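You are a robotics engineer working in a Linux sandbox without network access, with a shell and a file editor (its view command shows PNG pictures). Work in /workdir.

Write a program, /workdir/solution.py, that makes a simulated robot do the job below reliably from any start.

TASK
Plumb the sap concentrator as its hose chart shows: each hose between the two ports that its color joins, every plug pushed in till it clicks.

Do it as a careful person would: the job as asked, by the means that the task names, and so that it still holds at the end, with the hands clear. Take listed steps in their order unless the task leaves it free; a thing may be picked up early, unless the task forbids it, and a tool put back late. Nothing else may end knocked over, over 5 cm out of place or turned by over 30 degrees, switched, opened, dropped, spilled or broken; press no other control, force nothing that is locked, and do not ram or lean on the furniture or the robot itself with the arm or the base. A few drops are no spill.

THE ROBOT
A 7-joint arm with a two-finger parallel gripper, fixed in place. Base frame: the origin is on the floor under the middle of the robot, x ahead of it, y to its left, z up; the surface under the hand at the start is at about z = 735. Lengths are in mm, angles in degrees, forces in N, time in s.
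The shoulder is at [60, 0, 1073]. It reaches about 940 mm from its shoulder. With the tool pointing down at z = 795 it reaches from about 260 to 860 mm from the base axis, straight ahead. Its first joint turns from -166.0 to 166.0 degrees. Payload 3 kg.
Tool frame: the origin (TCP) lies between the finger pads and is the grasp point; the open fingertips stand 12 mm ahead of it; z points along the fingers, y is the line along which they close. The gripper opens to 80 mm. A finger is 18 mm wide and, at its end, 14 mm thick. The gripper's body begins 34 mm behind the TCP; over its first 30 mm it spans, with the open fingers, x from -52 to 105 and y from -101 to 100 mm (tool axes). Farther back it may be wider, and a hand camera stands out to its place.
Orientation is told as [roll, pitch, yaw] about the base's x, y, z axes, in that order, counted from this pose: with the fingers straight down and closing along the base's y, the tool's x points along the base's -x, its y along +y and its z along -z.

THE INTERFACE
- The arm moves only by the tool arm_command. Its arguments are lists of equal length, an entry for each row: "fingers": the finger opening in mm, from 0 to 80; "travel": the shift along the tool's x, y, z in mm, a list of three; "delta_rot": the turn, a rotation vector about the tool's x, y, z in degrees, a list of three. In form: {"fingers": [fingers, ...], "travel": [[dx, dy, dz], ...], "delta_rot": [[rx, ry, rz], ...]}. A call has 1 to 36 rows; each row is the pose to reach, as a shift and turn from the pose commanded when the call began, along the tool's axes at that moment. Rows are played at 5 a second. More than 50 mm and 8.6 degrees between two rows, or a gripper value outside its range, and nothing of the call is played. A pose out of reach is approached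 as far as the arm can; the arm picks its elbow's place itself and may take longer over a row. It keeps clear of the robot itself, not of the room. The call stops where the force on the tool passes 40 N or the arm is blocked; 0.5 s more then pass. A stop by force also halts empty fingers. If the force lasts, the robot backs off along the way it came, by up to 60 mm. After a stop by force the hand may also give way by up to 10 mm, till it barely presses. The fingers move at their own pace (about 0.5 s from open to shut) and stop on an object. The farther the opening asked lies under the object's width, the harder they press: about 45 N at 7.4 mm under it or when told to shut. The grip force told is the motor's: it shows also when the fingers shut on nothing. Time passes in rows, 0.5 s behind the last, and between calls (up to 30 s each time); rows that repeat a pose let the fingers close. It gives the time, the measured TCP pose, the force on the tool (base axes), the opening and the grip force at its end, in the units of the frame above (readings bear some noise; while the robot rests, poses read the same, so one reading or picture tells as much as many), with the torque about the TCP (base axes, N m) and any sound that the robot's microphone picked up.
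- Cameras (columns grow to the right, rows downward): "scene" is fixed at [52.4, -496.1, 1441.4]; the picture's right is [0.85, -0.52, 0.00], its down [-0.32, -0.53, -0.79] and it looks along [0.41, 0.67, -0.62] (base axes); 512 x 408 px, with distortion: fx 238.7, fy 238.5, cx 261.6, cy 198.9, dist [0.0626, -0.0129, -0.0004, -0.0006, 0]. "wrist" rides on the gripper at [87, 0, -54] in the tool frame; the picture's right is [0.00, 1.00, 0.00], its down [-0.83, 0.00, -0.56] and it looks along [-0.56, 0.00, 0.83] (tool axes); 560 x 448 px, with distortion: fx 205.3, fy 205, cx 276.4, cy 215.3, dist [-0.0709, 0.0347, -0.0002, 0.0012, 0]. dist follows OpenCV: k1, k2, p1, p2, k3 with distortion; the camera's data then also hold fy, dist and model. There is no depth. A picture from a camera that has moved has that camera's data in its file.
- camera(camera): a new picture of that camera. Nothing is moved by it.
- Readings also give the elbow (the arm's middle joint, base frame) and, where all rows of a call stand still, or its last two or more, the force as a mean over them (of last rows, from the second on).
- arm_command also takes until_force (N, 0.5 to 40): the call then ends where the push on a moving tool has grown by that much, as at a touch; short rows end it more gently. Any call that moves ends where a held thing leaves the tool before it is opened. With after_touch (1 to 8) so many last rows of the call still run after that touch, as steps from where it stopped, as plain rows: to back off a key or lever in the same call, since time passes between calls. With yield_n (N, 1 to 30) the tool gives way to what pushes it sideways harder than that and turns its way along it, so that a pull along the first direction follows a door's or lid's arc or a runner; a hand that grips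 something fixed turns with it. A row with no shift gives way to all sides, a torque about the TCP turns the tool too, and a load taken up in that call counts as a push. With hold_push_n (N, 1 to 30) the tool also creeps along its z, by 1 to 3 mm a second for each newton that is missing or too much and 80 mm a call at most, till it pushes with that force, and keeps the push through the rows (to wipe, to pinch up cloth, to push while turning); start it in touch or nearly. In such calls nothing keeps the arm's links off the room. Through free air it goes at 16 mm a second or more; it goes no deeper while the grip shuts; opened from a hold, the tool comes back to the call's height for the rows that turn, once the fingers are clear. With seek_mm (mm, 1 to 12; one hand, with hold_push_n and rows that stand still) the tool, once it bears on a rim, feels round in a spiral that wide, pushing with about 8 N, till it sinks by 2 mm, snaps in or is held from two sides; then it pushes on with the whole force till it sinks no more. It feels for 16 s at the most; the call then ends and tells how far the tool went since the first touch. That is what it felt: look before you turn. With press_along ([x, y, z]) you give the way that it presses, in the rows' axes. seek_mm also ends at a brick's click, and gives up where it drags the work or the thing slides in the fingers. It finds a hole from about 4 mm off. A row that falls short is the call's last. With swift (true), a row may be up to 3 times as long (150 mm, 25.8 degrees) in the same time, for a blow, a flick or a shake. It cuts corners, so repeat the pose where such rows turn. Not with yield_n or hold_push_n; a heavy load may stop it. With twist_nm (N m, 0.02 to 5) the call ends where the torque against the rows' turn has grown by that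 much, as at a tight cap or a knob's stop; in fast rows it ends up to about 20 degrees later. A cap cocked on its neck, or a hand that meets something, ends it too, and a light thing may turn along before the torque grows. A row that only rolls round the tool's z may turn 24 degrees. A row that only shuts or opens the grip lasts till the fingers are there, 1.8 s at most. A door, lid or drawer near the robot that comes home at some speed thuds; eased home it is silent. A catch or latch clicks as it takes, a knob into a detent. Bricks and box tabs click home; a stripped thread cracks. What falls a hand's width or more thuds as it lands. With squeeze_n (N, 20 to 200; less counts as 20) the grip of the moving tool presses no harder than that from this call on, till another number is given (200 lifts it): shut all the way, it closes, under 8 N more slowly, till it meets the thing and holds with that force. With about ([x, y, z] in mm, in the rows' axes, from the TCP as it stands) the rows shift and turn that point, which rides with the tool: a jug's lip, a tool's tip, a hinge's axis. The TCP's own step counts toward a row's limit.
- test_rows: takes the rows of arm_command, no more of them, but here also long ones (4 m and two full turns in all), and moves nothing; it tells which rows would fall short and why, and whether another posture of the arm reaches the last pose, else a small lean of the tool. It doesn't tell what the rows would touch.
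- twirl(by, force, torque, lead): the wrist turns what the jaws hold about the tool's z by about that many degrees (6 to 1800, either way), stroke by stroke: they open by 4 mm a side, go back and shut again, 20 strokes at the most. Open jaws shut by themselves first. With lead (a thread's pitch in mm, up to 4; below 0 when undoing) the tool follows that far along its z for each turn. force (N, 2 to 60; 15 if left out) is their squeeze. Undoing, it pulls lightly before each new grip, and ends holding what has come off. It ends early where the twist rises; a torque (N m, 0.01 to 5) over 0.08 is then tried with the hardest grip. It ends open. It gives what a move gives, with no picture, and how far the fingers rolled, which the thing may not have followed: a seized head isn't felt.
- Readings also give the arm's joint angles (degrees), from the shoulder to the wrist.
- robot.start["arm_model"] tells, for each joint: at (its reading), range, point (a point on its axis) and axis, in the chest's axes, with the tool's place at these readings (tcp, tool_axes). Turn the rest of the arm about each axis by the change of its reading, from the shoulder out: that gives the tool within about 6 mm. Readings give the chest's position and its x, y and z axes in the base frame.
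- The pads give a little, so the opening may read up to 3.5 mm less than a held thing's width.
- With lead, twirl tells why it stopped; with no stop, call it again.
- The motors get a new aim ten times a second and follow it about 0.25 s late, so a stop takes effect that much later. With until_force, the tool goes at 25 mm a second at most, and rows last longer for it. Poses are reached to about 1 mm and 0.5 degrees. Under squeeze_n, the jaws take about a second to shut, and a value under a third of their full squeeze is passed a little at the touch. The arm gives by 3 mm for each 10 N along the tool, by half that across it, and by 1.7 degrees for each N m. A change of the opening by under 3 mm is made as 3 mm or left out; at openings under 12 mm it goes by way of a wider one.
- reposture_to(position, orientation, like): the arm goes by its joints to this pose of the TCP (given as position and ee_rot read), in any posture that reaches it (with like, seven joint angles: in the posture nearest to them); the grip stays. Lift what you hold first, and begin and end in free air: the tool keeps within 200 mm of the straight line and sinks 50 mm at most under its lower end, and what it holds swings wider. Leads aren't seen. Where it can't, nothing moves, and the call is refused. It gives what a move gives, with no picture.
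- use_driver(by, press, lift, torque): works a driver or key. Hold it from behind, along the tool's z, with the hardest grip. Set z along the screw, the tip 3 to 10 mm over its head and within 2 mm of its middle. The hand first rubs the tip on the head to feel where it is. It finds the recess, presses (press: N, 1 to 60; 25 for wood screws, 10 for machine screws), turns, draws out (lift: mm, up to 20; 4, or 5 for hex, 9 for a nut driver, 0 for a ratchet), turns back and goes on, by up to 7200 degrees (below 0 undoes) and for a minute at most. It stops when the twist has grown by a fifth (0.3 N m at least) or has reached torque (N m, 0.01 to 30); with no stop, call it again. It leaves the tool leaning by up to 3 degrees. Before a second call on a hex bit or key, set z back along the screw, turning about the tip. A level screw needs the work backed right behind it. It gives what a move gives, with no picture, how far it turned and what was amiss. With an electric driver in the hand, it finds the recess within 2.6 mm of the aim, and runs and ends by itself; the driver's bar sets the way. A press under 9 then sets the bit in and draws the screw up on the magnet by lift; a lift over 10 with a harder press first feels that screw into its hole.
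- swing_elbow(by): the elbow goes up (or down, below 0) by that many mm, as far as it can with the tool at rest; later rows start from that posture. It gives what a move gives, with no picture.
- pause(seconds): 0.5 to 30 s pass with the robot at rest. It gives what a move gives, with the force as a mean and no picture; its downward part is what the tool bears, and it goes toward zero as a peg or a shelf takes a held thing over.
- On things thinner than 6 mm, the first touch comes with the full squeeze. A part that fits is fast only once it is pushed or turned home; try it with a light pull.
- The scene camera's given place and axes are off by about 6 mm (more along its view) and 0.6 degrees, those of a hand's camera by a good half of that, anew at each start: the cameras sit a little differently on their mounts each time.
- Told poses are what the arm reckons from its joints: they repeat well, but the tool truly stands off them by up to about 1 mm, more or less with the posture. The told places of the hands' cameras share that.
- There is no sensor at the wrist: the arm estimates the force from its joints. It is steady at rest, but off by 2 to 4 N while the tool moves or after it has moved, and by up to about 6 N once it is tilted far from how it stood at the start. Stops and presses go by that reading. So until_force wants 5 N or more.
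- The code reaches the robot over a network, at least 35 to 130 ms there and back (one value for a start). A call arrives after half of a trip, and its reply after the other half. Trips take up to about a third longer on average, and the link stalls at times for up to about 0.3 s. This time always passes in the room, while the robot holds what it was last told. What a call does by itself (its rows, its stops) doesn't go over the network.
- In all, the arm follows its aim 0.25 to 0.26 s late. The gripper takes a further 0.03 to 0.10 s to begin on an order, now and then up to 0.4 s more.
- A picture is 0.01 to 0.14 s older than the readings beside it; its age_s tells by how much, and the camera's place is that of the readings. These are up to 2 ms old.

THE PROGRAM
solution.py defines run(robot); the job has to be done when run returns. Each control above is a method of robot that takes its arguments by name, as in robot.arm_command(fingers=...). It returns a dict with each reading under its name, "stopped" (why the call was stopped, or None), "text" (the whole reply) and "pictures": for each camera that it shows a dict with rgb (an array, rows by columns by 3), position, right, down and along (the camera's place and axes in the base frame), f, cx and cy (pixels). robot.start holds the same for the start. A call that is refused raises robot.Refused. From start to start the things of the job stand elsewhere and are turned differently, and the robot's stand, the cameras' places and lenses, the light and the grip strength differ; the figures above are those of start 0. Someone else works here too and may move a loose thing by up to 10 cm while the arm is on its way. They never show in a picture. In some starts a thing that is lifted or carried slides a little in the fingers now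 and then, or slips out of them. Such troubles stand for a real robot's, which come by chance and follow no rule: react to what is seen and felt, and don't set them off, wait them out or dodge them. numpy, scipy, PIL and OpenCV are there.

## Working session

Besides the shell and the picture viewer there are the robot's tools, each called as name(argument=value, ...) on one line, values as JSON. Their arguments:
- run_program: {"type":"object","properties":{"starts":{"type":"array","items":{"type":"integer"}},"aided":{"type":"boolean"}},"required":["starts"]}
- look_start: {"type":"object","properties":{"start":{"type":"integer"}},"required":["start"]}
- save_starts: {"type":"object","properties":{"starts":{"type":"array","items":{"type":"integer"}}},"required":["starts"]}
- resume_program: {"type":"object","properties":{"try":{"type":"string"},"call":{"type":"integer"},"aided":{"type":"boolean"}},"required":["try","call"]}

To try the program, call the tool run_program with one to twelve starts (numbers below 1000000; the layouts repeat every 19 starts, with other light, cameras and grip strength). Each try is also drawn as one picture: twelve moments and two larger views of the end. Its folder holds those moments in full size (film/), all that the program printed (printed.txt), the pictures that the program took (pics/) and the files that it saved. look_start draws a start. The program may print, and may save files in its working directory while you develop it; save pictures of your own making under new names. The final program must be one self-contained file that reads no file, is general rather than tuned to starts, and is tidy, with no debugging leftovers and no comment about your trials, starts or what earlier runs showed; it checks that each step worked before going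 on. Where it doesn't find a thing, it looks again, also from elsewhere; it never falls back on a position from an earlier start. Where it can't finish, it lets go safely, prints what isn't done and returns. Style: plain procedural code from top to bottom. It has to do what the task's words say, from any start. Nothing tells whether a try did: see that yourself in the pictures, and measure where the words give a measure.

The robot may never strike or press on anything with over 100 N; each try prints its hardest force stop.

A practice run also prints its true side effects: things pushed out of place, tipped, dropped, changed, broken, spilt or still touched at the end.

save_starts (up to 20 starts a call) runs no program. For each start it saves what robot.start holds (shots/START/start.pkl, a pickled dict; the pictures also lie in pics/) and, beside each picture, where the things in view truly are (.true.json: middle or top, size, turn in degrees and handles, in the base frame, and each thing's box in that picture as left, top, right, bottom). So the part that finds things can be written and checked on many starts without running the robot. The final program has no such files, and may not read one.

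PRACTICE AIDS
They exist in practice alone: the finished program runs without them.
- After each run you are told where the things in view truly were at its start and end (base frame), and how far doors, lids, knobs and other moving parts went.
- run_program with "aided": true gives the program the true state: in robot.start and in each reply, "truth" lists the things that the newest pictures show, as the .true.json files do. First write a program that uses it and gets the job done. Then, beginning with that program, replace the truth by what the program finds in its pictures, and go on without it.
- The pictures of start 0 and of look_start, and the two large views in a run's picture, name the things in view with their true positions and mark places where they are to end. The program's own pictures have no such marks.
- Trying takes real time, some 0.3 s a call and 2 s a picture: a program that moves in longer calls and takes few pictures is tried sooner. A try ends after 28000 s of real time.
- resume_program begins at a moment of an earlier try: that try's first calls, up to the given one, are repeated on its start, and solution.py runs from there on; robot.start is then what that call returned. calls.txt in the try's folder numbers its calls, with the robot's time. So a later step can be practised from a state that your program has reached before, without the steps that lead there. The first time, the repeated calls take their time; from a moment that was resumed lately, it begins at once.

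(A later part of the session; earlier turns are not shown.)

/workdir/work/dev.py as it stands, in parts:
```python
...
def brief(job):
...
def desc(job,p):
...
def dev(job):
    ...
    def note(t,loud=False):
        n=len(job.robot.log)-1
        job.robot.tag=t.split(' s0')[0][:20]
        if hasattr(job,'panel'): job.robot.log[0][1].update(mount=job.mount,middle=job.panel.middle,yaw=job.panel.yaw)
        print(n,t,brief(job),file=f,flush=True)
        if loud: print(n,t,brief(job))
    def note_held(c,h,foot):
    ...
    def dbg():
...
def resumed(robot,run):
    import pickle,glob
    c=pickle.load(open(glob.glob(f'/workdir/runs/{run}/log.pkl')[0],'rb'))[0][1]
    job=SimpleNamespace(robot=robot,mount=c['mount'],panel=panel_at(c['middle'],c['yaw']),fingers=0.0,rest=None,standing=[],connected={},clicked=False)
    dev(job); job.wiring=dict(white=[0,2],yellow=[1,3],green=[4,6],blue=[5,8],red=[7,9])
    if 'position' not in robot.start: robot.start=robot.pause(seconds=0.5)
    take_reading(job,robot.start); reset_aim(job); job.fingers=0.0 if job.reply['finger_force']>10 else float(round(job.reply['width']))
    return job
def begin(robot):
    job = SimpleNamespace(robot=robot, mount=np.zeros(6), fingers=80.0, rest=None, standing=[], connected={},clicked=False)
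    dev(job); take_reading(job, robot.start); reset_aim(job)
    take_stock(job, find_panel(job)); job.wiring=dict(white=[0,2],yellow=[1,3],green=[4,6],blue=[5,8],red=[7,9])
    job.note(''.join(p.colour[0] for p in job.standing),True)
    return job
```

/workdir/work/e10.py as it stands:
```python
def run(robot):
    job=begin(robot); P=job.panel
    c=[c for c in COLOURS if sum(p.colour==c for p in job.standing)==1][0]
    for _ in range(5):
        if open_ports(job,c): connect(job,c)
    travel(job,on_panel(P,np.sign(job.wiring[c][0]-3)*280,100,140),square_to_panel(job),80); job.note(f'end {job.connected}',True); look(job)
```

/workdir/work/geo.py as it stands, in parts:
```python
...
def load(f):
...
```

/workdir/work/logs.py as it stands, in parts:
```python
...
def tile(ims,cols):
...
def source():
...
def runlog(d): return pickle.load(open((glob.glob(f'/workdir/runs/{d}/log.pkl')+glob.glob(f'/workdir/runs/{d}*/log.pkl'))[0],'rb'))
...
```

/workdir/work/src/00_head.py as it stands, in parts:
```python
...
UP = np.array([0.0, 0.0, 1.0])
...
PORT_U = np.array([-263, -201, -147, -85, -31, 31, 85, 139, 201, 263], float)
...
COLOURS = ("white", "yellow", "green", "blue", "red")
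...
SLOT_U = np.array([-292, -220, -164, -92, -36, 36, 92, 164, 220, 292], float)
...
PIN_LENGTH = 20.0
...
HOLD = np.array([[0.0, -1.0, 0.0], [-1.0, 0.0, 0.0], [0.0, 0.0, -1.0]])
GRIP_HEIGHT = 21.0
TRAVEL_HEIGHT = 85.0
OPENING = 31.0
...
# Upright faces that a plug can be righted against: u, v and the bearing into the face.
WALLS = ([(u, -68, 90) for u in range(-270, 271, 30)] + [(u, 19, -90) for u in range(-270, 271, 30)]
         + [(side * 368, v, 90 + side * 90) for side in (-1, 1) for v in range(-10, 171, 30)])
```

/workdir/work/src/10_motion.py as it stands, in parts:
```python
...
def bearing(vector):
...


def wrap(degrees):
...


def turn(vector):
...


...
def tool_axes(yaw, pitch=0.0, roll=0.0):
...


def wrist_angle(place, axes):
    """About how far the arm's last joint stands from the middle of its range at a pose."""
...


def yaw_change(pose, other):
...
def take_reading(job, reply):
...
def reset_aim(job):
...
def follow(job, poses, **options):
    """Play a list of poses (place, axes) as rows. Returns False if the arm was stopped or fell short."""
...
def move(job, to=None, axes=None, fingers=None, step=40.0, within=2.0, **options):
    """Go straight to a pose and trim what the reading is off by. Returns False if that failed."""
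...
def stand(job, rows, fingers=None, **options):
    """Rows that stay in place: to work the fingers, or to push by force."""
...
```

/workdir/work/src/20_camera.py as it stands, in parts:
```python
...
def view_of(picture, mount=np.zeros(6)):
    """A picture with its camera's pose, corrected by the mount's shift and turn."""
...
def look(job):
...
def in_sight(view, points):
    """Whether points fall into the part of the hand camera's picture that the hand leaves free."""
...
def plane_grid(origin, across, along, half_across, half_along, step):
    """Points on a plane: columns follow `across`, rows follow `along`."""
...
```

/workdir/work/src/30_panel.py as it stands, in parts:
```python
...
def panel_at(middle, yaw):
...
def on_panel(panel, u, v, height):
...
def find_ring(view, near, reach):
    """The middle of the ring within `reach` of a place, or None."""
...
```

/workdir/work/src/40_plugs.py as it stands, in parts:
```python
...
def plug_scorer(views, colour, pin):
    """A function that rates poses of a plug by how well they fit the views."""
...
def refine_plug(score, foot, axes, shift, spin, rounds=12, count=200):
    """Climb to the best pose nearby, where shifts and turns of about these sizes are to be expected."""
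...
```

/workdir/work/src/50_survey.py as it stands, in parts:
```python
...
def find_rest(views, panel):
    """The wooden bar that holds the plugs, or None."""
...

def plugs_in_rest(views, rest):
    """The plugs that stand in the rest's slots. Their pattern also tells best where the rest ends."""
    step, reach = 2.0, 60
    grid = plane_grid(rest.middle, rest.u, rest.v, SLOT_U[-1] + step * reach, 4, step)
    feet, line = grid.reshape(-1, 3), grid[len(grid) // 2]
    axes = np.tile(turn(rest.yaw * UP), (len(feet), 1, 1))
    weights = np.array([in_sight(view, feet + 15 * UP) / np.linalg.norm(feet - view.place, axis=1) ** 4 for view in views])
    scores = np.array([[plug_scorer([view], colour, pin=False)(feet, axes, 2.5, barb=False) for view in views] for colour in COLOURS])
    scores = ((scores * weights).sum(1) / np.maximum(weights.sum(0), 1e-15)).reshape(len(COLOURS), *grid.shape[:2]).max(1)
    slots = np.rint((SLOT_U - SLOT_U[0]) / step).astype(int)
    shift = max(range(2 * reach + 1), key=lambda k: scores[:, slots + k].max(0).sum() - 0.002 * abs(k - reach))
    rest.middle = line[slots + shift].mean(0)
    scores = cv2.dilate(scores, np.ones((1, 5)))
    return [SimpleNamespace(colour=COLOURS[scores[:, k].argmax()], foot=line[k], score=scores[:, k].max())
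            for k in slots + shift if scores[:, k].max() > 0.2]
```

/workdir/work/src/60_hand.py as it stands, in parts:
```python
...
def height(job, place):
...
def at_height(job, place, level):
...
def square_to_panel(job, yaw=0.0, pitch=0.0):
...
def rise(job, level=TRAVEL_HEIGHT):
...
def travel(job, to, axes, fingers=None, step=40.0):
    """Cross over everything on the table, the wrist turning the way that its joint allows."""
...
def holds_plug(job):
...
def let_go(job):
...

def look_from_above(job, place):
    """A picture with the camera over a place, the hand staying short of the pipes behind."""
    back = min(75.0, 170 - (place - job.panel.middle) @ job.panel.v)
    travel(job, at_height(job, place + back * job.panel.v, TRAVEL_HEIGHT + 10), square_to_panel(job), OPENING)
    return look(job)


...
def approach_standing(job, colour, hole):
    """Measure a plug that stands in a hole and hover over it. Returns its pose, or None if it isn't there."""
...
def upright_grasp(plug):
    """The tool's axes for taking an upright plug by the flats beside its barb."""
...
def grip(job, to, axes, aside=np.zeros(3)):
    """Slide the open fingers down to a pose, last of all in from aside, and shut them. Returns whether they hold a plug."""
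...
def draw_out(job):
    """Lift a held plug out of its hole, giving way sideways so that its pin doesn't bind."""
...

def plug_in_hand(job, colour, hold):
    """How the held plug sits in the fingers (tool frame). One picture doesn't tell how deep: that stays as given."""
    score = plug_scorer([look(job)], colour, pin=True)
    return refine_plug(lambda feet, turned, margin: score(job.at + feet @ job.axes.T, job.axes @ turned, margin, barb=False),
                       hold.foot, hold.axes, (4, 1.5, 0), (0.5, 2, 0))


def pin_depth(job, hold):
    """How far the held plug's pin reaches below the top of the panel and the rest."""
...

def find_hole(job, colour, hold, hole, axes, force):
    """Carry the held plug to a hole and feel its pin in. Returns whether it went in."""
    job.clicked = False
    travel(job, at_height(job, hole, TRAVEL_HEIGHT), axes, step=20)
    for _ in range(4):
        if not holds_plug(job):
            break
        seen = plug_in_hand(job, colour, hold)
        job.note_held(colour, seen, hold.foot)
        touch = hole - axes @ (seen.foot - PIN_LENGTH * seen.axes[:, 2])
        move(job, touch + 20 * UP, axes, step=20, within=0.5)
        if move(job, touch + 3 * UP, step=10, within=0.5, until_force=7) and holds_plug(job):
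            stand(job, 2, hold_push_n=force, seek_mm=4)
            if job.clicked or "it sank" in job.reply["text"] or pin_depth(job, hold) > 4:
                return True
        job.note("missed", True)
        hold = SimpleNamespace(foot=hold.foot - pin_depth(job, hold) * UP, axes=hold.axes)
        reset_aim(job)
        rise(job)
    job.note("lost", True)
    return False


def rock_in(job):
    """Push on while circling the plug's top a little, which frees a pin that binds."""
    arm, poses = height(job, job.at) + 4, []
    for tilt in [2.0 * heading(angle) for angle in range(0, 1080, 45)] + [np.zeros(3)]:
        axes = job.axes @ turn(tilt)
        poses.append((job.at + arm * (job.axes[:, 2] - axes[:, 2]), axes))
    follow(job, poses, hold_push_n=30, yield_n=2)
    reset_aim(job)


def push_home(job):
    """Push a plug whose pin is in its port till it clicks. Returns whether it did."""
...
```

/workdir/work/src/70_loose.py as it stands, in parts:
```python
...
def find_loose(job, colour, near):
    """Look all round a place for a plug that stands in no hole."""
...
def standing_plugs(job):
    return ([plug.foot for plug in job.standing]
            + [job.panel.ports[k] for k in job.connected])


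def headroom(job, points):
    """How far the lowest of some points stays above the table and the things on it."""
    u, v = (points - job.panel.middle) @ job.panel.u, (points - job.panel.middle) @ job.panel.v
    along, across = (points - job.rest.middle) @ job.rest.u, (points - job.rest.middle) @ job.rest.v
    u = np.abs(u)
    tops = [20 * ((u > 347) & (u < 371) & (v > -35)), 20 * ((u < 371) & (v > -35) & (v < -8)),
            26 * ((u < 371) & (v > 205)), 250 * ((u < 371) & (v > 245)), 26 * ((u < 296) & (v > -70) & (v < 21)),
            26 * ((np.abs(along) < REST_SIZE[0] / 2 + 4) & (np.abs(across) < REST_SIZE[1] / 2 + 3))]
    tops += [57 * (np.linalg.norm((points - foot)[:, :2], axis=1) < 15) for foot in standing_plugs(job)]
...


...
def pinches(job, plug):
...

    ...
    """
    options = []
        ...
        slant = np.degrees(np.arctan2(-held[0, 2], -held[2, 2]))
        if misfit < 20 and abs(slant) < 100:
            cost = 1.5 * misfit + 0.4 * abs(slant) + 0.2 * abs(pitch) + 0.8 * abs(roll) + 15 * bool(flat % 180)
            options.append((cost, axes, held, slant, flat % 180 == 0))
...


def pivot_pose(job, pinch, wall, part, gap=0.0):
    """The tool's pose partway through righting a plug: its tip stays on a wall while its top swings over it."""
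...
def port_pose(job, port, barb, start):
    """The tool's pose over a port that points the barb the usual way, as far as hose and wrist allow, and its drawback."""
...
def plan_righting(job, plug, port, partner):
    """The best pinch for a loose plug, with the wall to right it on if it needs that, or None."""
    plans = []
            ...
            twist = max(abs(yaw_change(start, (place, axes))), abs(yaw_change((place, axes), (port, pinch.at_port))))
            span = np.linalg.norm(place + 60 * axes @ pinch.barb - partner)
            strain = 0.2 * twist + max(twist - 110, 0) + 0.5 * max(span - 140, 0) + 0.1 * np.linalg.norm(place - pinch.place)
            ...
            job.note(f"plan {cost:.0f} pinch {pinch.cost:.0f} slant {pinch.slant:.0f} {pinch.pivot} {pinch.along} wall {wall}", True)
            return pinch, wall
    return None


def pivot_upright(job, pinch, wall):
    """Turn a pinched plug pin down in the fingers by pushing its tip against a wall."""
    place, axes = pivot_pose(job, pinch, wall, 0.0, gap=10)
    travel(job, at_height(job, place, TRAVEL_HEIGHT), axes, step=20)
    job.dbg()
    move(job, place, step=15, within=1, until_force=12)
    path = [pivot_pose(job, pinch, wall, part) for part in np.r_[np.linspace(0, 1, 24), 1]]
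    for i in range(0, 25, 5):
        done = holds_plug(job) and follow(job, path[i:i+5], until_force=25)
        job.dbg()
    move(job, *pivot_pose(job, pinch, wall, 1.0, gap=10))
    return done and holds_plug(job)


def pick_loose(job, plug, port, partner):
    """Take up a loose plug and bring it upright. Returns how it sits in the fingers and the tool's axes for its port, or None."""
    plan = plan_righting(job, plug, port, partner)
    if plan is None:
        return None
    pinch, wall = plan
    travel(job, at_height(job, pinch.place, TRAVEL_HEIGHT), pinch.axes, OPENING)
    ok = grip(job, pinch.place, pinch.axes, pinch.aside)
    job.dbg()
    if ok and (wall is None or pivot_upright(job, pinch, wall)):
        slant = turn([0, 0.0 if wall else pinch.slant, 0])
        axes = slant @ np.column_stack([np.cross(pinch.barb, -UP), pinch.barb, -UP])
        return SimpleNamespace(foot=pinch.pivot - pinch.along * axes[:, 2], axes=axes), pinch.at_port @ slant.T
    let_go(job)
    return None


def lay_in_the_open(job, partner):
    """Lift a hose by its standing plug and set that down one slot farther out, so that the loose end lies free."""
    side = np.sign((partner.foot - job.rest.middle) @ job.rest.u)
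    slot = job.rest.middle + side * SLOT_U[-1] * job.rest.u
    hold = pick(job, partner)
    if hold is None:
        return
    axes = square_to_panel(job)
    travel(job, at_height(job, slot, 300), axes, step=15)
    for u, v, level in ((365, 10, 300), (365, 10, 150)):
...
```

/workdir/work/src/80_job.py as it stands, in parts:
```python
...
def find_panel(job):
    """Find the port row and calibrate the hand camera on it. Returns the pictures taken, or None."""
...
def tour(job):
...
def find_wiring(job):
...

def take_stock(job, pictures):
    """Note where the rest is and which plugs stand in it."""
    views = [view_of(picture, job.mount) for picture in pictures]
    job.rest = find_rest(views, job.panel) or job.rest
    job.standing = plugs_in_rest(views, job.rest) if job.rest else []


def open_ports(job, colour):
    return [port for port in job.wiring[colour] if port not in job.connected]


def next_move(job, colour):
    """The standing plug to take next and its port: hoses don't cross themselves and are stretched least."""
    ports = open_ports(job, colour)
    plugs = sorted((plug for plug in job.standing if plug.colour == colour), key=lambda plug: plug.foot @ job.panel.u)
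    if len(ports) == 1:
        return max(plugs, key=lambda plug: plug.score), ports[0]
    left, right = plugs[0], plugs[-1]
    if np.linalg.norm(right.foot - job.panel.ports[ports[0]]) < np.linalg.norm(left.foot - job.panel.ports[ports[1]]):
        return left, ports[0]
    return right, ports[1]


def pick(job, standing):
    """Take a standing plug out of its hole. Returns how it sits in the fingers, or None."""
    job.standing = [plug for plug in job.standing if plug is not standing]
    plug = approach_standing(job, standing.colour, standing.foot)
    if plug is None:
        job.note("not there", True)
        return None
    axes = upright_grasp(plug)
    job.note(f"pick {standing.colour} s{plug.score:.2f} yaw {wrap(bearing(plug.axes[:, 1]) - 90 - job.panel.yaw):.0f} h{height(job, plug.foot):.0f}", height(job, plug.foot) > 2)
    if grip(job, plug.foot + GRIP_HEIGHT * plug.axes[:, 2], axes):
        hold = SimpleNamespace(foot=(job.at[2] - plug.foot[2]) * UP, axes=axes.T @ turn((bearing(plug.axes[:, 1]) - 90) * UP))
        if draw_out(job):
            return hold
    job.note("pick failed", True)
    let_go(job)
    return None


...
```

```bash
cd /workdir; python3 - <<'E'
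import re
p='work/src/00_head.py'; s=open(p).read()
s=s[:s.index('WALLS =')]+'''WALLS = ([(u, -68, 90) for u in range(-270, 271, 30)]
         + [(side * 369, v, 90 + side * 90) for side in (-1, 1) for v in range(-10, 171, 30)])

'''
open(p,'w').write(s)
p='work/src/70_loose.py'; s=open(p).read()
s=s.replace("span = np.linalg.norm(place + 60 * axes @ pinch.barb - partner)","span = np.linalg.norm(place + 60 * axes @ pinch.barb - partner - 35 * job.panel.v)")
s=s.replace("tops = [20 * ((u > 347) & (u < 371) & (v > -35)), 20 * ((u < 371) & (v > -35) & (v < -8)),","tops = [20 * ((u > 347) & (u < 373) & (v > -37)), 20 * ((u < 373) & (v > -37) & (v < -11)),")
s=s.replace("26 * ((u < 371) & (v > 205)), 250 * ((u < 371) & (v > 245)), 26 * ((u < 296) & (v > -70) & (v < 21)),","26 * ((u < 373) & (v > 205)), 250 * ((u < 373) & (v > 245)), 26 * ((u < 298) & (v > -71) & (v < 22)),")
open(p,'w').write(s)
E
cat > work/a15.py <<'E'
import sys,time; sys.path.insert(0,'work')
from logs import *
exec(source()); exec(open('work/dev.py').read())
D=pickle.load(open('work/lie.pkl','rb'))
for s,d in D.items():
    P=panel_at(d['middle'],d['yaw'])
    job=SimpleNamespace(panel=P,connected={},failed=[],rest=SimpleNamespace(**d['rest']),standing=[SimpleNamespace(colour=c,foot=f) for c,f in d['standing']],note=lambda t,l=0:print('  ',t))
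    plug=SimpleNamespace(foot=d['foot'],axes=d['axes'],score=1); partner=[f for c,f in d['standing'] if c==d['colour']][0]
    port=P.ports[0 if d['colour']=='white' else 9]
    print(s,desc(job,plug)); t=time.time()
    r=plan_righting(job,plug,port,partner)
    if r:
        pinch,wall=r; w=pivot_pose(job,pinch,wall,0.)
        print('   turns',round(yaw_change((pinch.place,pinch.axes),w)),round(yaw_change(w,(port,pinch.at_port))),'wrist',[round(wrist_angle(*q)) for q in ((pinch.place,pinch.axes),w,(port,pinch.at_port))],'barb',round(wrap(bearing(pinch.at_port@pinch.barb)-P.yaw)))
    print('   ',round(time.time()-t,1),'s')
E
python3 work/a15.py
```

```text
1 s1.00 uvh [-423.   82.  -18.] tilt 89 top 58 barb -32 el 5
   plan 170 pinch 74 slant 78 [4. 0. 8.] 24.0 wall (-369, 80, 0)
   turns 111 -2 wrist [98, -13, -18] barb 88
    0.3 s
2 s1.00 uvh [330.  97. -17.] tilt 89 top -95 barb 175 el 10
    0.2 s
4 s1.00 uvh [-330.   71.   -9.] tilt 68 top 92 barb -8 el 23
    0.2 s
5 s1.00 uvh [327.  43. -19.] tilt 81 top 35 barb -56 el 2
    0.2 s
14 s1.00 uvh [-329.   40.  -17.] tilt 91 top 55 barb -35 el 6
    0.2 s
18 s1.00 uvh [430.  69. -17.] tilt 85 top -115 barb 155 el 7
   plan 149 pinch 63 slant -73 [-4.   0.   5.5] 24.0 wall (270, -68, 90)
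   turns 27 -52 wrist [34, 11, 70] barb 128
    0.3 s
```

```bash
cd /workdir; cat > work/a16.py <<'E'
import sys,time,re,glob; sys.path.insert(0,'work')
from logs import *
exec(source())
for r in sys.argv[1:]:
    L=runlog(r); c=L[0][1]; P=panel_at(c['middle'],c['yaw']); N=open(f'runs/{r}/notes.txt').read().split('\n'); col=None; out=[]
    for l in N:
        w=l.split()
        if len(w)>2 and w[1]=='pick' and w[2] in COLOURS: col=w[2]
        if len(w)>2 and w[1]=='held':
            i=int(w[0]); rep=L[i][2]; prev=L[i-1][2]
            if L[i][0]!='camera' or prev['width']<12: continue
            at=np.array(prev['position']); ax=tool_axes(*prev['ee_rot'][::-1])
            score=plug_scorer([view_of(rep['pictures']['wrist'],c['mount'])],col,pin=True)
            f=lambda feet,turned,margin: score(at+feet@ax.T,ax@turned,margin,barb=False)
            up=refine_plug(f,np.array([0,0,21.]),HOLD.T,(4,1.5,0),(0.5,2,0)).score; R=[]
            for s in (-90,-60,-35,35,60,90):
                A=turn([0,s,0])@HOLD.T
                R.append(refine_plug(f,-21*A[:,2],A,(2,1.5,1),(0.5,4,0),rounds=6).score)
            out.append(f'{col[0]}{100*up:.0f}/{100*max(R):.0f}')
    print(r,' '.join(out))
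E
python3 work/a16.py $(ls runs | grep -E '^01[36]_')
```

```text
013_start19 w57/41 w51/28 y54/36 g57/36 g56/42 b55/33 b53/38 r57/32 r63/46
013_start25 w68/41 w63/36 y54/42 y74/50 g61/40 g57/42 b63/41 b69/42 r66/42 r64/53
013_start26 w57/45 w61/48 y64/44 y49/55 g58/36 g67/46 b67/53 b51/37 b50/44 r64/44 r67/50
013_start27 w61/40 w64/39 y64/36 y52/41 g59/35 g59/41 b58/39 b57/44 r57/34 r56/36
013_start28 w59/43 w55/40 y66/50 y59/48 g59/38 g71/51 b59/43 b59/43 r58/35 r60/45
013_start30 w57/34 w46/29 y62/50 y40/36 g50/42 g62/45 b32/26 r19/30 r13/25 r57/32
016_start22 w63/38 w68/47 y66/59 y71/55 g68/50 g68/41 b76/47 b65/41
016_start29 w51/36 w46/45 y60/51 y63/61 g41/40 g46/39 b59/43 b49/37 r49/37 r48/43
016_start30 w50/28 w52/31 y70/57 y73/48 g32/34 g38/32 g68/47 b59/51 b57/41 r56/49 r62/46
016_start31 w63/34 w62/38 y61/47 y70/46 g59/44 g60/36 b71/42 b66/47 r53/31 r52/42
016_start32 w54/35 w53/37 y52/37 y46/31 y73/51 b64/43 b63/41 r58/34 r68/52
```

```bash
cd /workdir; python3 - <<'E'
p='work/src/50_survey.py'; s=open(p).read()
s=s[:s.index('def plugs_in_rest')]+'''def standing_scores(views, feet):
    """How well a plug of each colour shows as standing at each of some places. Near views count most."""
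    axes = np.tile(np.eye(3), (len(feet), 1, 1))
    weights = np.array([in_sight(view, feet + 15 * UP) / np.linalg.norm(feet - view.place, axis=1) ** 4 for view in views])
    scores = np.array([[plug_scorer([view], colour, pin=False)(feet, axes, 2.5, barb=False) for view in views] for colour in COLOURS])
    return (scores * weights).sum(1) / np.maximum(weights.sum(0), 1e-15)


def plugs_in_rest(views, rest):
    """The plugs that stand in the rest's slots. Their pattern also tells best where the rest ends."""
    step, reach = 2.0, 60
    grid = plane_grid(rest.middle, rest.u, rest.v, SLOT_U[-1] + step * reach, 4, step)
    line = grid[len(grid) // 2]
    scores = standing_scores(views, grid.reshape(-1, 3)).reshape(len(COLOURS), *grid.shape[:2]).max(1)
    slots = np.rint((SLOT_U - SLOT_U[0]) / step).astype(int)
    shift = max(range(2 * reach + 1), key=lambda k: scores[:, slots + k].max(0).sum() - 0.002 * abs(k - reach))
    rest.middle = line[slots + shift].mean(0)
    scores = cv2.dilate(scores, np.ones((1, 5)))
    return [SimpleNamespace(colour=COLOURS[scores[:, k].argmax()], foot=line[k], score=scores[:, k].max(), port=None)
            for k in slots + shift if scores[:, k].max() > 0.2]


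def empty_ports(views, panel):
    """The ports whose whole ring and open hole show in some view."""
    return [k for k, port in enumerate(panel.ports) if any(find_ring(view, port, 4) is not None for view in views)]


def plugs_in_ports(views, panel, ports):
    """The plugs that stand in some of these ports."""
    scores = standing_scores(views, panel.ports)
    return [SimpleNamespace(colour=COLOURS[scores[:, k].argmax()], foot=panel.ports[k], score=scores[:, k].max(), port=k)
            for k in ports if scores[:, k].max() > 0.2]

'''
open(p,'w').write(s)
E
cat > work/a17.py <<'E'
import sys,time,re,glob; sys.path.insert(0,'work')
from logs import *
exec(source())
for r in sys.argv[1:]:
    L=runlog(r); c=L[0][1]; P=panel_at(c['middle'],c['yaw']); cams=[]
    for i,(n,k,rep) in enumerate(L):
        if 'position' in rep: at=np.array(rep['position'])
        if n=='camera' and 'wrist' in rep['pictures']: cams.append((i,at))
    for j,(i,at) in enumerate(cams):
        if j>=5 and np.linalg.norm(at-on_panel(P,-310,80,160))<15 and np.linalg.norm(cams[j-5][1]-on_panel(P,0,65,240))<15:
            V=[view_of(L[q][2]['pictures']['wrist'],c['mount']) for q,_ in cams[j-5:j+1]]
            T=[t for q,_ in cams[j-5:j+1] for t in L[q][2].get('truth',[]) if 'plug' in t['name']]
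            tr=''.join(([t['name'][0] for t in T if np.linalg.norm((t['centre']-p)[:2])<8]+['.'])[0] for p in P.ports)
            e=empty_ports(V,P); S=standing_scores(V,P.ports)
            print(r,i,tr,''.join('.' if k in e else 'X' for k in range(10)),' '.join(f'{COLOURS[S[:,k].argmax()][0]}{100*S[:,k].max():.0f}' for k in range(10)))
E
python3 work/a17.py $(ls runs | grep -E '^01[368]_')
```

```text
013_start19 14 .......... .......... w28 w19 w23 w24 w23 w26 w24 w15 w20 w34
013_start19 99 wyw....... XXX....... w42 y27 w48 w25 w26 w28 w15 w19 w17 w31
013_start19 116 wyw....... XXX....... w41 y27 w47 w21 w26 w28 w15 w19 w18 w31
013_start19 133 wyw....... XXX....... w41 y26 w47 w24 w26 w28 w17 w18 w19 w31
013_start25 14 .......... .......... w28 w19 w22 w21 w21 w27 w16 w15 w19 w32
013_start25 98 wyw....... XXX....... w41 y30 w48 w21 w20 w26 w19 w14 w19 w33
013_start25 115 wyw....... XXX....... w41 y30 w47 w22 w21 w25 w19 w14 w20 w34
013_start26 14 .......... .......... w30 w20 w23 w19 w21 w25 w24 w14 w17 w31
013_start26 187 wywyg.g.b. XXXXX.X.X. w41 y33 w49 y18 g33 w25 g16 w16 b30 w30
013_start27 14 .......... .......... w29 w19 w23 w28 w20 w27 w24 w18 w18 w31
013_start28 14 .......... .......... w29 w19 w23 w25 w23 w26 w25 w16 w18 w35
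013_start30 14 .......... .......... w28 w18 w19 w24 w22 w24 w26 w18 w17 w26
013_start30 41 .......... .......... w26 w17 w19 w19 w19 w22 w25 w18 w16 w23
013_start30 220 wywygbg... XXXXXXX... w48 y33 w49 y22 g39 b40 g34 w18 w17 w23
016_start22 15 .......... .......... w27 w15 w17 w22 w23 w26 w22 w19 w14 w24
016_start29 14 .......... .......... w18 w12 w13 w16 w14 w14 w23 w13 w11 w23
016_start30 14 .......... .......... w27 w18 w20 w22 w22 w24 w26 w18 w17 w26
016_start30 98 wyw....... XXX....... w46 y37 w54 w20 w21 w23 w28 w18 w17 w24
016_start31 14 .......... .......... w29 w19 w22 w20 w21 w25 w24 w17 w18 w32
016_start31 205 wywygbg.b. XXXXXXX.X. w46 y30 w53 y20 g37 b40 g29 w18 b34 w34
016_start32 14 .......... .......... w28 w18 w21 w24 w21 w24 w31 w16 w18 w32
018_start1 15 .......... .......... w30 w20 w23 w22 w22 w25 w27 w16 w21 w33
018_start1 90 .......... .......... w28 w20 w23 w23 w21 w27 w23 w17 w20 w32
018_start1 158 .......... .......... w30 w19 w23 w23 w22 w27 w21 w17 w19 w30
018_start1 201 .......... .......... w32 w20 w23 w24 w21 w26 w23 w17 w21 w33
018_start1 243 .......... .......... w31 w20 w23 w23 w20 w26 w22 w18 w21 w32
018_start18 14 .......... .......... w30 w19 w21 w24 w21 w26 w19 w15 w17 w35
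018_start5 15 .......... .......... w26 w16 w19 w22 w21 w25 w27 w18 w16 w26
```

```bash
cd /workdir; python3 - <<'E'
p='work/src/50_survey.py'; s=open(p).read()
s=s[:s.index('def standing_scores')]+'''def plugs_in_rest(views, rest):
    """The plugs that stand in the rest's slots. Their pattern also tells best where the rest ends."""
    step, reach = 2.0, 60
    grid = plane_grid(rest.middle, rest.u, rest.v, SLOT_U[-1] + step * reach, 4, step)
    feet, line = grid.reshape(-1, 3), grid[len(grid) // 2]
    axes = np.tile(turn(rest.yaw * UP), (len(feet), 1, 1))
    weights = np.array([in_sight(view, feet + 15 * UP) / np.linalg.norm(feet - view.place, axis=1) ** 4 for view in views])
    scores = np.array([[plug_scorer([view], colour, pin=False)(feet, axes, 2.5, barb=False) for view in views] for colour in COLOURS])
    scores = ((scores * weights).sum(1) / np.maximum(weights.sum(0), 1e-15)).reshape(len(COLOURS), *grid.shape[:2]).max(1)
    slots = np.rint((SLOT_U - SLOT_U[0]) / step).astype(int)
    shift = max(range(2 * reach + 1), key=lambda k: scores[:, slots + k].max(0).sum() - 0.002 * abs(k - reach))
    rest.middle = line[slots + shift].mean(0)
    scores = cv2.dilate(scores, np.ones((1, 5)))
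    return [SimpleNamespace(colour=COLOURS[scores[:, k].argmax()], foot=line[k], score=scores[:, k].max())
            for k in slots + shift if scores[:, k].max() > 0.2]


def empty_ports(views, panel):
    """The ports whose whole ring and open hole show in some view."""
    return [k for k, port in enumerate(panel.ports) if any(find_ring(view, port, 4) is not None for view in views)]

'''
open(p,'w').write(s)

p='work/src/60_hand.py'; s=open(p).read()
s=s.replace('''def look_from_above(job, place):''','''def put_down(job):
    """Lay a plug that found no hole on the panel's label strip, and open the fingers."""
    if holds_plug(job):
        u = np.clip((job.at - job.panel.middle) @ job.panel.u, PORT_U[0], PORT_U[-1])
        travel(job, on_panel(job.panel, u, -40, TRAVEL_HEIGHT), job.aim_axes, step=20)
        move(job, at_height(job, job.at, 15), step=10, until_force=7)
    let_go(job)


def look_from_above(job, place):''')
s=s.replace('''def plug_in_hand(job, colour, hold):
    """How the held plug sits in the fingers (tool frame). One picture doesn't tell how deep: that stays as given."""
    score = plug_scorer([look(job)], colour, pin=True)
    return refine_plug(lambda feet, turned, margin: score(job.at + feet @ job.axes.T, job.axes @ turned, margin, barb=False),
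                       hold.foot, hold.axes, (4, 1.5, 0), (0.5, 2, 0))
''','''def pick(job, colour, hole):
    """Take a standing plug out of a hole. Returns how it sits in the fingers (tool frame), or None."""
    job.standing = [plug for plug in job.standing if np.linalg.norm(plug.foot - hole) > 1]
    plug = approach_standing(job, colour, hole)
    if plug is None:
        job.note("not there", True)
        return None
    axes = upright_grasp(plug)
    job.note(f"pick {colour} s{plug.score:.2f} yaw {wrap(bearing(plug.axes[:, 1]) - 90 - job.panel.yaw):.0f} h{height(job, plug.foot):.0f}", height(job, plug.foot) > 2)
    if grip(job, plug.foot + GRIP_HEIGHT * plug.axes[:, 2], axes):
        hold = SimpleNamespace(foot=(job.at[2] - plug.foot[2]) * UP, axes=axes.T @ turn((bearing(plug.axes[:, 1]) - 90) * UP))
        if draw_out(job):
            return hold
    job.note("pick failed", True)
    let_go(job)
    return None


def plug_in_hand(job, view, colour, hold):
    """How the held plug sits in the fingers now. One picture doesn't tell how deep: that stays as given."""
    score = plug_scorer([view], colour, pin=True)
    return refine_plug(lambda feet, turned, margin: score(job.at + feet @ job.axes.T, job.axes @ turned, margin, barb=False),
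                       hold.foot, hold.axes, (4, 1.5, 0), (0.5, 2, 0))
''')
a=s.index('def find_hole'); b=s.index('def rock_in')
s=s[:a]+'''def find_hole(job, colour, hold, hole, axes, force):
    """Carry the held plug to a hole and feel its pin in. Returns whether it went in."""
    job.clicked = False
    travel(job, at_height(job, hole, TRAVEL_HEIGHT), axes, step=20)
    for _ in range(4):
        if not holds_plug(job):
            break
        seen = plug_in_hand(job, look(job), colour, hold)
        job.note_held(colour, seen, hold.foot)
        touch = hole - axes @ (seen.foot - PIN_LENGTH * seen.axes[:, 2])
        move(job, touch + 20 * UP, axes, step=20, within=0.5)
        if move(job, touch + 3 * UP, step=10, within=0.5, until_force=7) and holds_plug(job):
            stand(job, 2, hold_push_n=force, seek_mm=4)
            if job.clicked or pin_depth(job, hold) > PIN_LENGTH + 8:
                return job.clicked
            if "it sank" in job.reply["text"] or pin_depth(job, hold) > 4:
                return True
        job.note("missed", True)
        hold = SimpleNamespace(foot=hold.foot - pin_depth(job, hold) * UP, axes=hold.axes)
        reset_aim(job)
        rise(job)
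    job.note("lost", True)
    return False


'''+s[b:]
open(p,'w').write(s)

p='work/src/70_loose.py'; s=open(p).read()
s=s.replace('''    return ([plug.foot for plug in job.standing]
            + [job.panel.ports[k] for k in job.connected])''','''    return [plug.foot for plug in job.standing] + [job.panel.ports[port] for port in job.connected]''')
s=s.replace('''        if misfit < 20 and abs(slant) < 100:
''','''        if misfit < 20 and abs(slant) < 100 and all(axes[:, 0] @ failed[:, 0] < 0.9 for failed in job.failed_pinches):
''')
a=s.index('def pivot_upright')
s=s[:a]+'''def pivot_upright(job, pinch, wall):
    """Turn a pinched plug pin down in the fingers by pushing its tip against a wall."""
    place, axes = pivot_pose(job, pinch, wall, 0.0, gap=10)
    travel(job, at_height(job, place, TRAVEL_HEIGHT), axes, step=20)
    if holds_plug(job) and move(job, place, step=15, within=1, until_force=12):
        follow(job, [pivot_pose(job, pinch, wall, part) for part in np.r_[np.linspace(0, 1, 24), 1]], until_force=25)
        job.dbg()
        move(job, *pivot_pose(job, pinch, wall, 1.0, gap=10))
    rise(job)


def pinched_at(pinch, slant):
    """How a pinched plug sits in the fingers when its pin slants that much."""
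    axes = turn([0, slant, 0]) @ np.column_stack([np.cross(pinch.barb, -UP), pinch.barb, -UP])
    return SimpleNamespace(foot=pinch.pivot - pinch.along * axes[:, 2], axes=axes)


def pick_loose(job, colour, pinch, wall):
    """Take up a loose plug and bring it upright. Returns how it sits in the fingers, or None."""
    travel(job, at_height(job, pinch.place, TRAVEL_HEIGHT), pinch.axes, OPENING)
    if not grip(job, pinch.place, pinch.axes, pinch.aside):
        job.note("pinch failed", True)
        job.dbg()
        job.failed_pinches.append(pinch.axes)
        let_go(job)
        return None
    job.dbg()
    if wall is None:
        return pinched_at(pinch, pinch.slant)
    pivot_upright(job, pinch, wall)
    view = look(job)
    upright, *slanted = (plug_in_hand(job, view, colour, pinched_at(pinch, slant)).score for slant in (0, 40, -40, 65, -65, 90, -90))
    job.note(f"upright {upright:.2f} {np.round(slanted, 2)}", True)
    if holds_plug(job) and upright > max(slanted) - 0.08:
        return pinched_at(pinch, 0)
    put_down(job)
    return None


def lay_in_the_open(job, partner):
    """Lift a hose by its standing plug and set that down at the rest's end, so that the loose end lies free."""
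    side = np.sign((partner.foot - job.rest.middle) @ job.rest.u)
    hold = pick(job, partner.colour, partner.foot)
    if hold is None:
        return
    slot, axes = job.rest.middle + side * SLOT_U[-1] * job.rest.u, square_to_panel(job)
    travel(job, at_height(job, slot, 300), axes, step=15)
    for level in (300, 150):
        move(job, on_panel(job.panel, side * 365, 10, level), step=12, within=10)
    if find_hole(job, partner.colour, hold, slot, axes, 10):
        let_go(job)
    else:
        put_down(job)

'''
open(p,'w').write(s)

p='work/src/80_job.py'; s=open(p).read()
a=s.index('def take_stock')
s=s[:a]+'''def take_stock(job, pictures):
    """Note where the rest is, which plugs stand in it and which ports are empty."""
    views = [view_of(picture, job.mount) for picture in pictures]
    job.rest = find_rest(views, job.panel) or job.rest
    job.standing = plugs_in_rest(views, job.rest) if job.rest else []
    job.empty = empty_ports(views, job.panel)
    job.connected -= set(job.empty)
    job.note("stock " + "".join(p.colour[0] for p in job.standing) + f" {job.empty}", True)


def open_ports(job, colour):
    return [port for port in job.wiring[colour] if port not in job.connected]


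def next_move(job, plugs, ports):
    """The standing plug to take next and its port: hoses don't cross themselves and are stretched least."""
    if len(ports) == 1:
        return max(plugs, key=lambda plug: plug.score).foot, ports[0]
    left, *_, right = sorted((plug.foot for plug in plugs), key=lambda foot: foot @ job.panel.u)
    if np.linalg.norm(right - job.panel.ports[ports[0]]) < np.linalg.norm(left - job.panel.ports[ports[1]]):
        return left, ports[0]
    return right, ports[1]


def plug_in(job, colour, hold, port, axes):
    """Carry the held plug to a port, push it home and let go. Returns whether it clicked."""
    if find_hole(job, colour, hold, job.panel.ports[port], axes, 30):
        if push_home(job):
            job.connected.add(port)
        job.note(f"port {port} {job.clicked} d{pin_depth(job, hold):.1f}", not job.clicked)
        let_go(job)
    else:
        put_down(job)
    return port in job.connected


def connect_standing(job, colour, hole, port):
    hold = pick(job, colour, hole)
    if hold is None:
        return False
    _, axes = port_pose(job, job.panel.ports[port], hold.axes[:, 1], (job.at, job.axes))
    return plug_in(job, colour, hold, port, axes)


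def connect_loose(job, colour, partner):
    """Bring a plug that stands in no hole into a port. `partner` is the hose's other plug, if that is in the rest."""
    ports = open_ports(job, colour)
    anchor = partner.foot if partner else job.panel.ports[sum(job.wiring[colour]) - ports[0]]
    plug = find_loose(job, colour, anchor)
    job.note(f"loose {colour} {desc(job, plug)}", True)
    if plug is None:
        return
    port = min(ports, key=lambda port: np.linalg.norm(job.panel.ports[port] - plug.foot))
    pinch, wall = plan_righting(job, plug, job.panel.ports[port], anchor)
    if pinch is None:
        job.failed_pinches.clear()
        if partner:
            lay_in_the_open(job, partner)
        return
    hold = pick_loose(job, colour, pinch, wall)
    if hold:
        plug_in(job, colour, hold, port, pinch.at_port @ turn([0, 0 if wall else -pinch.slant, 0]))


def connect(job, colour):
    """Bring one more plug of a colour into its port. After anything unusual, look everything over anew."""
    ports = open_ports(job, colour)
    standing = [plug for plug in job.standing if plug.colour == colour]
    if len(standing) >= len(ports):
        if connect_standing(job, colour, *next_move(job, standing, ports)):
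            return
    elif not any(connect_standing(job, colour, job.panel.ports[port], port) for port in ports if port not in job.empty):
        connect_loose(job, colour, standing[0] if standing else None)
    take_stock(job, tour(job))


def plumb(job):
    """Do the job. Returns what isn't done, or None."""
    pictures = find_panel(job)
    if pictures is None:
        return "the port panel wasn't found"
    take_stock(job, pictures)
    if job.rest is None:
        take_stock(job, tour(job))
    job.wiring = find_wiring(job)
    job.note(f"{job.wiring and sum(job.wiring.values(), [])}", True)
    if job.rest is None or job.wiring is None:
        return "the hose rest wasn't found" if job.wiring else "the chart couldn't be read"
    for _ in range(3):
        for colour in COLOURS:
            for _ in range(6):
                if open_ports(job, colour):
                    connect(job, colour)
        take_stock(job, tour(job))
        left = [colour for colour in COLOURS if open_ports(job, colour)]
        if not left:
            return None
    return "these hoses aren't plugged in at both ends: " + ", ".join(left)


def run(robot):
    job = SimpleNamespace(robot=robot, mount=np.zeros(6), fingers=80.0, clicked=False, panel=None, rest=None,
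                          standing=[], empty=[], connected=set(), failed_pinches=[])
    dev(job)
    take_reading(job, robot.start)
    reset_aim(job)
    undone = plumb(job)
    travel(job, on_panel(job.panel, 0, 30, 240), square_to_panel(job, 0, 20), 80)
    print(f"Not done: {undone}." if undone else "All ten plugs have clicked into their ports.")
'''
open(p,'w').write(s)
p='work/src/70_loose.py'; s=open(p).read()
s=s.replace('''            return pinch, wall
    return None
''','''            return pinch, wall
    return None, None
''').replace('''with the wall to right it on if it needs that, or None."""''','''with the wall to right it on if it needs that. Both are None if no pinch has room."""''')
open(p,'w').write(s)
p='work/dev.py'; s=open(p).read()
s=s.replace("connected={},clicked=False","connected=set(),clicked=False,empty=[],failed_pinches=[]").replace("if hasattr(job,'panel'):","if getattr(job,'panel',None):")
s=s.replace("    job.note(''.join(p.colour[0] for p in job.standing),True)\n","")
s=s.replace("if loud: print(n,t,brief(job))","if loud: print(n,t,brief(job)[:90] if job.reply['stopped'] else '')")
open(p,'w').write(s)
E
sed -i 's/range(5)/range(6)/' work/e10.py; work/mk.sh work/e10.py
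```

```text
(no output)
```

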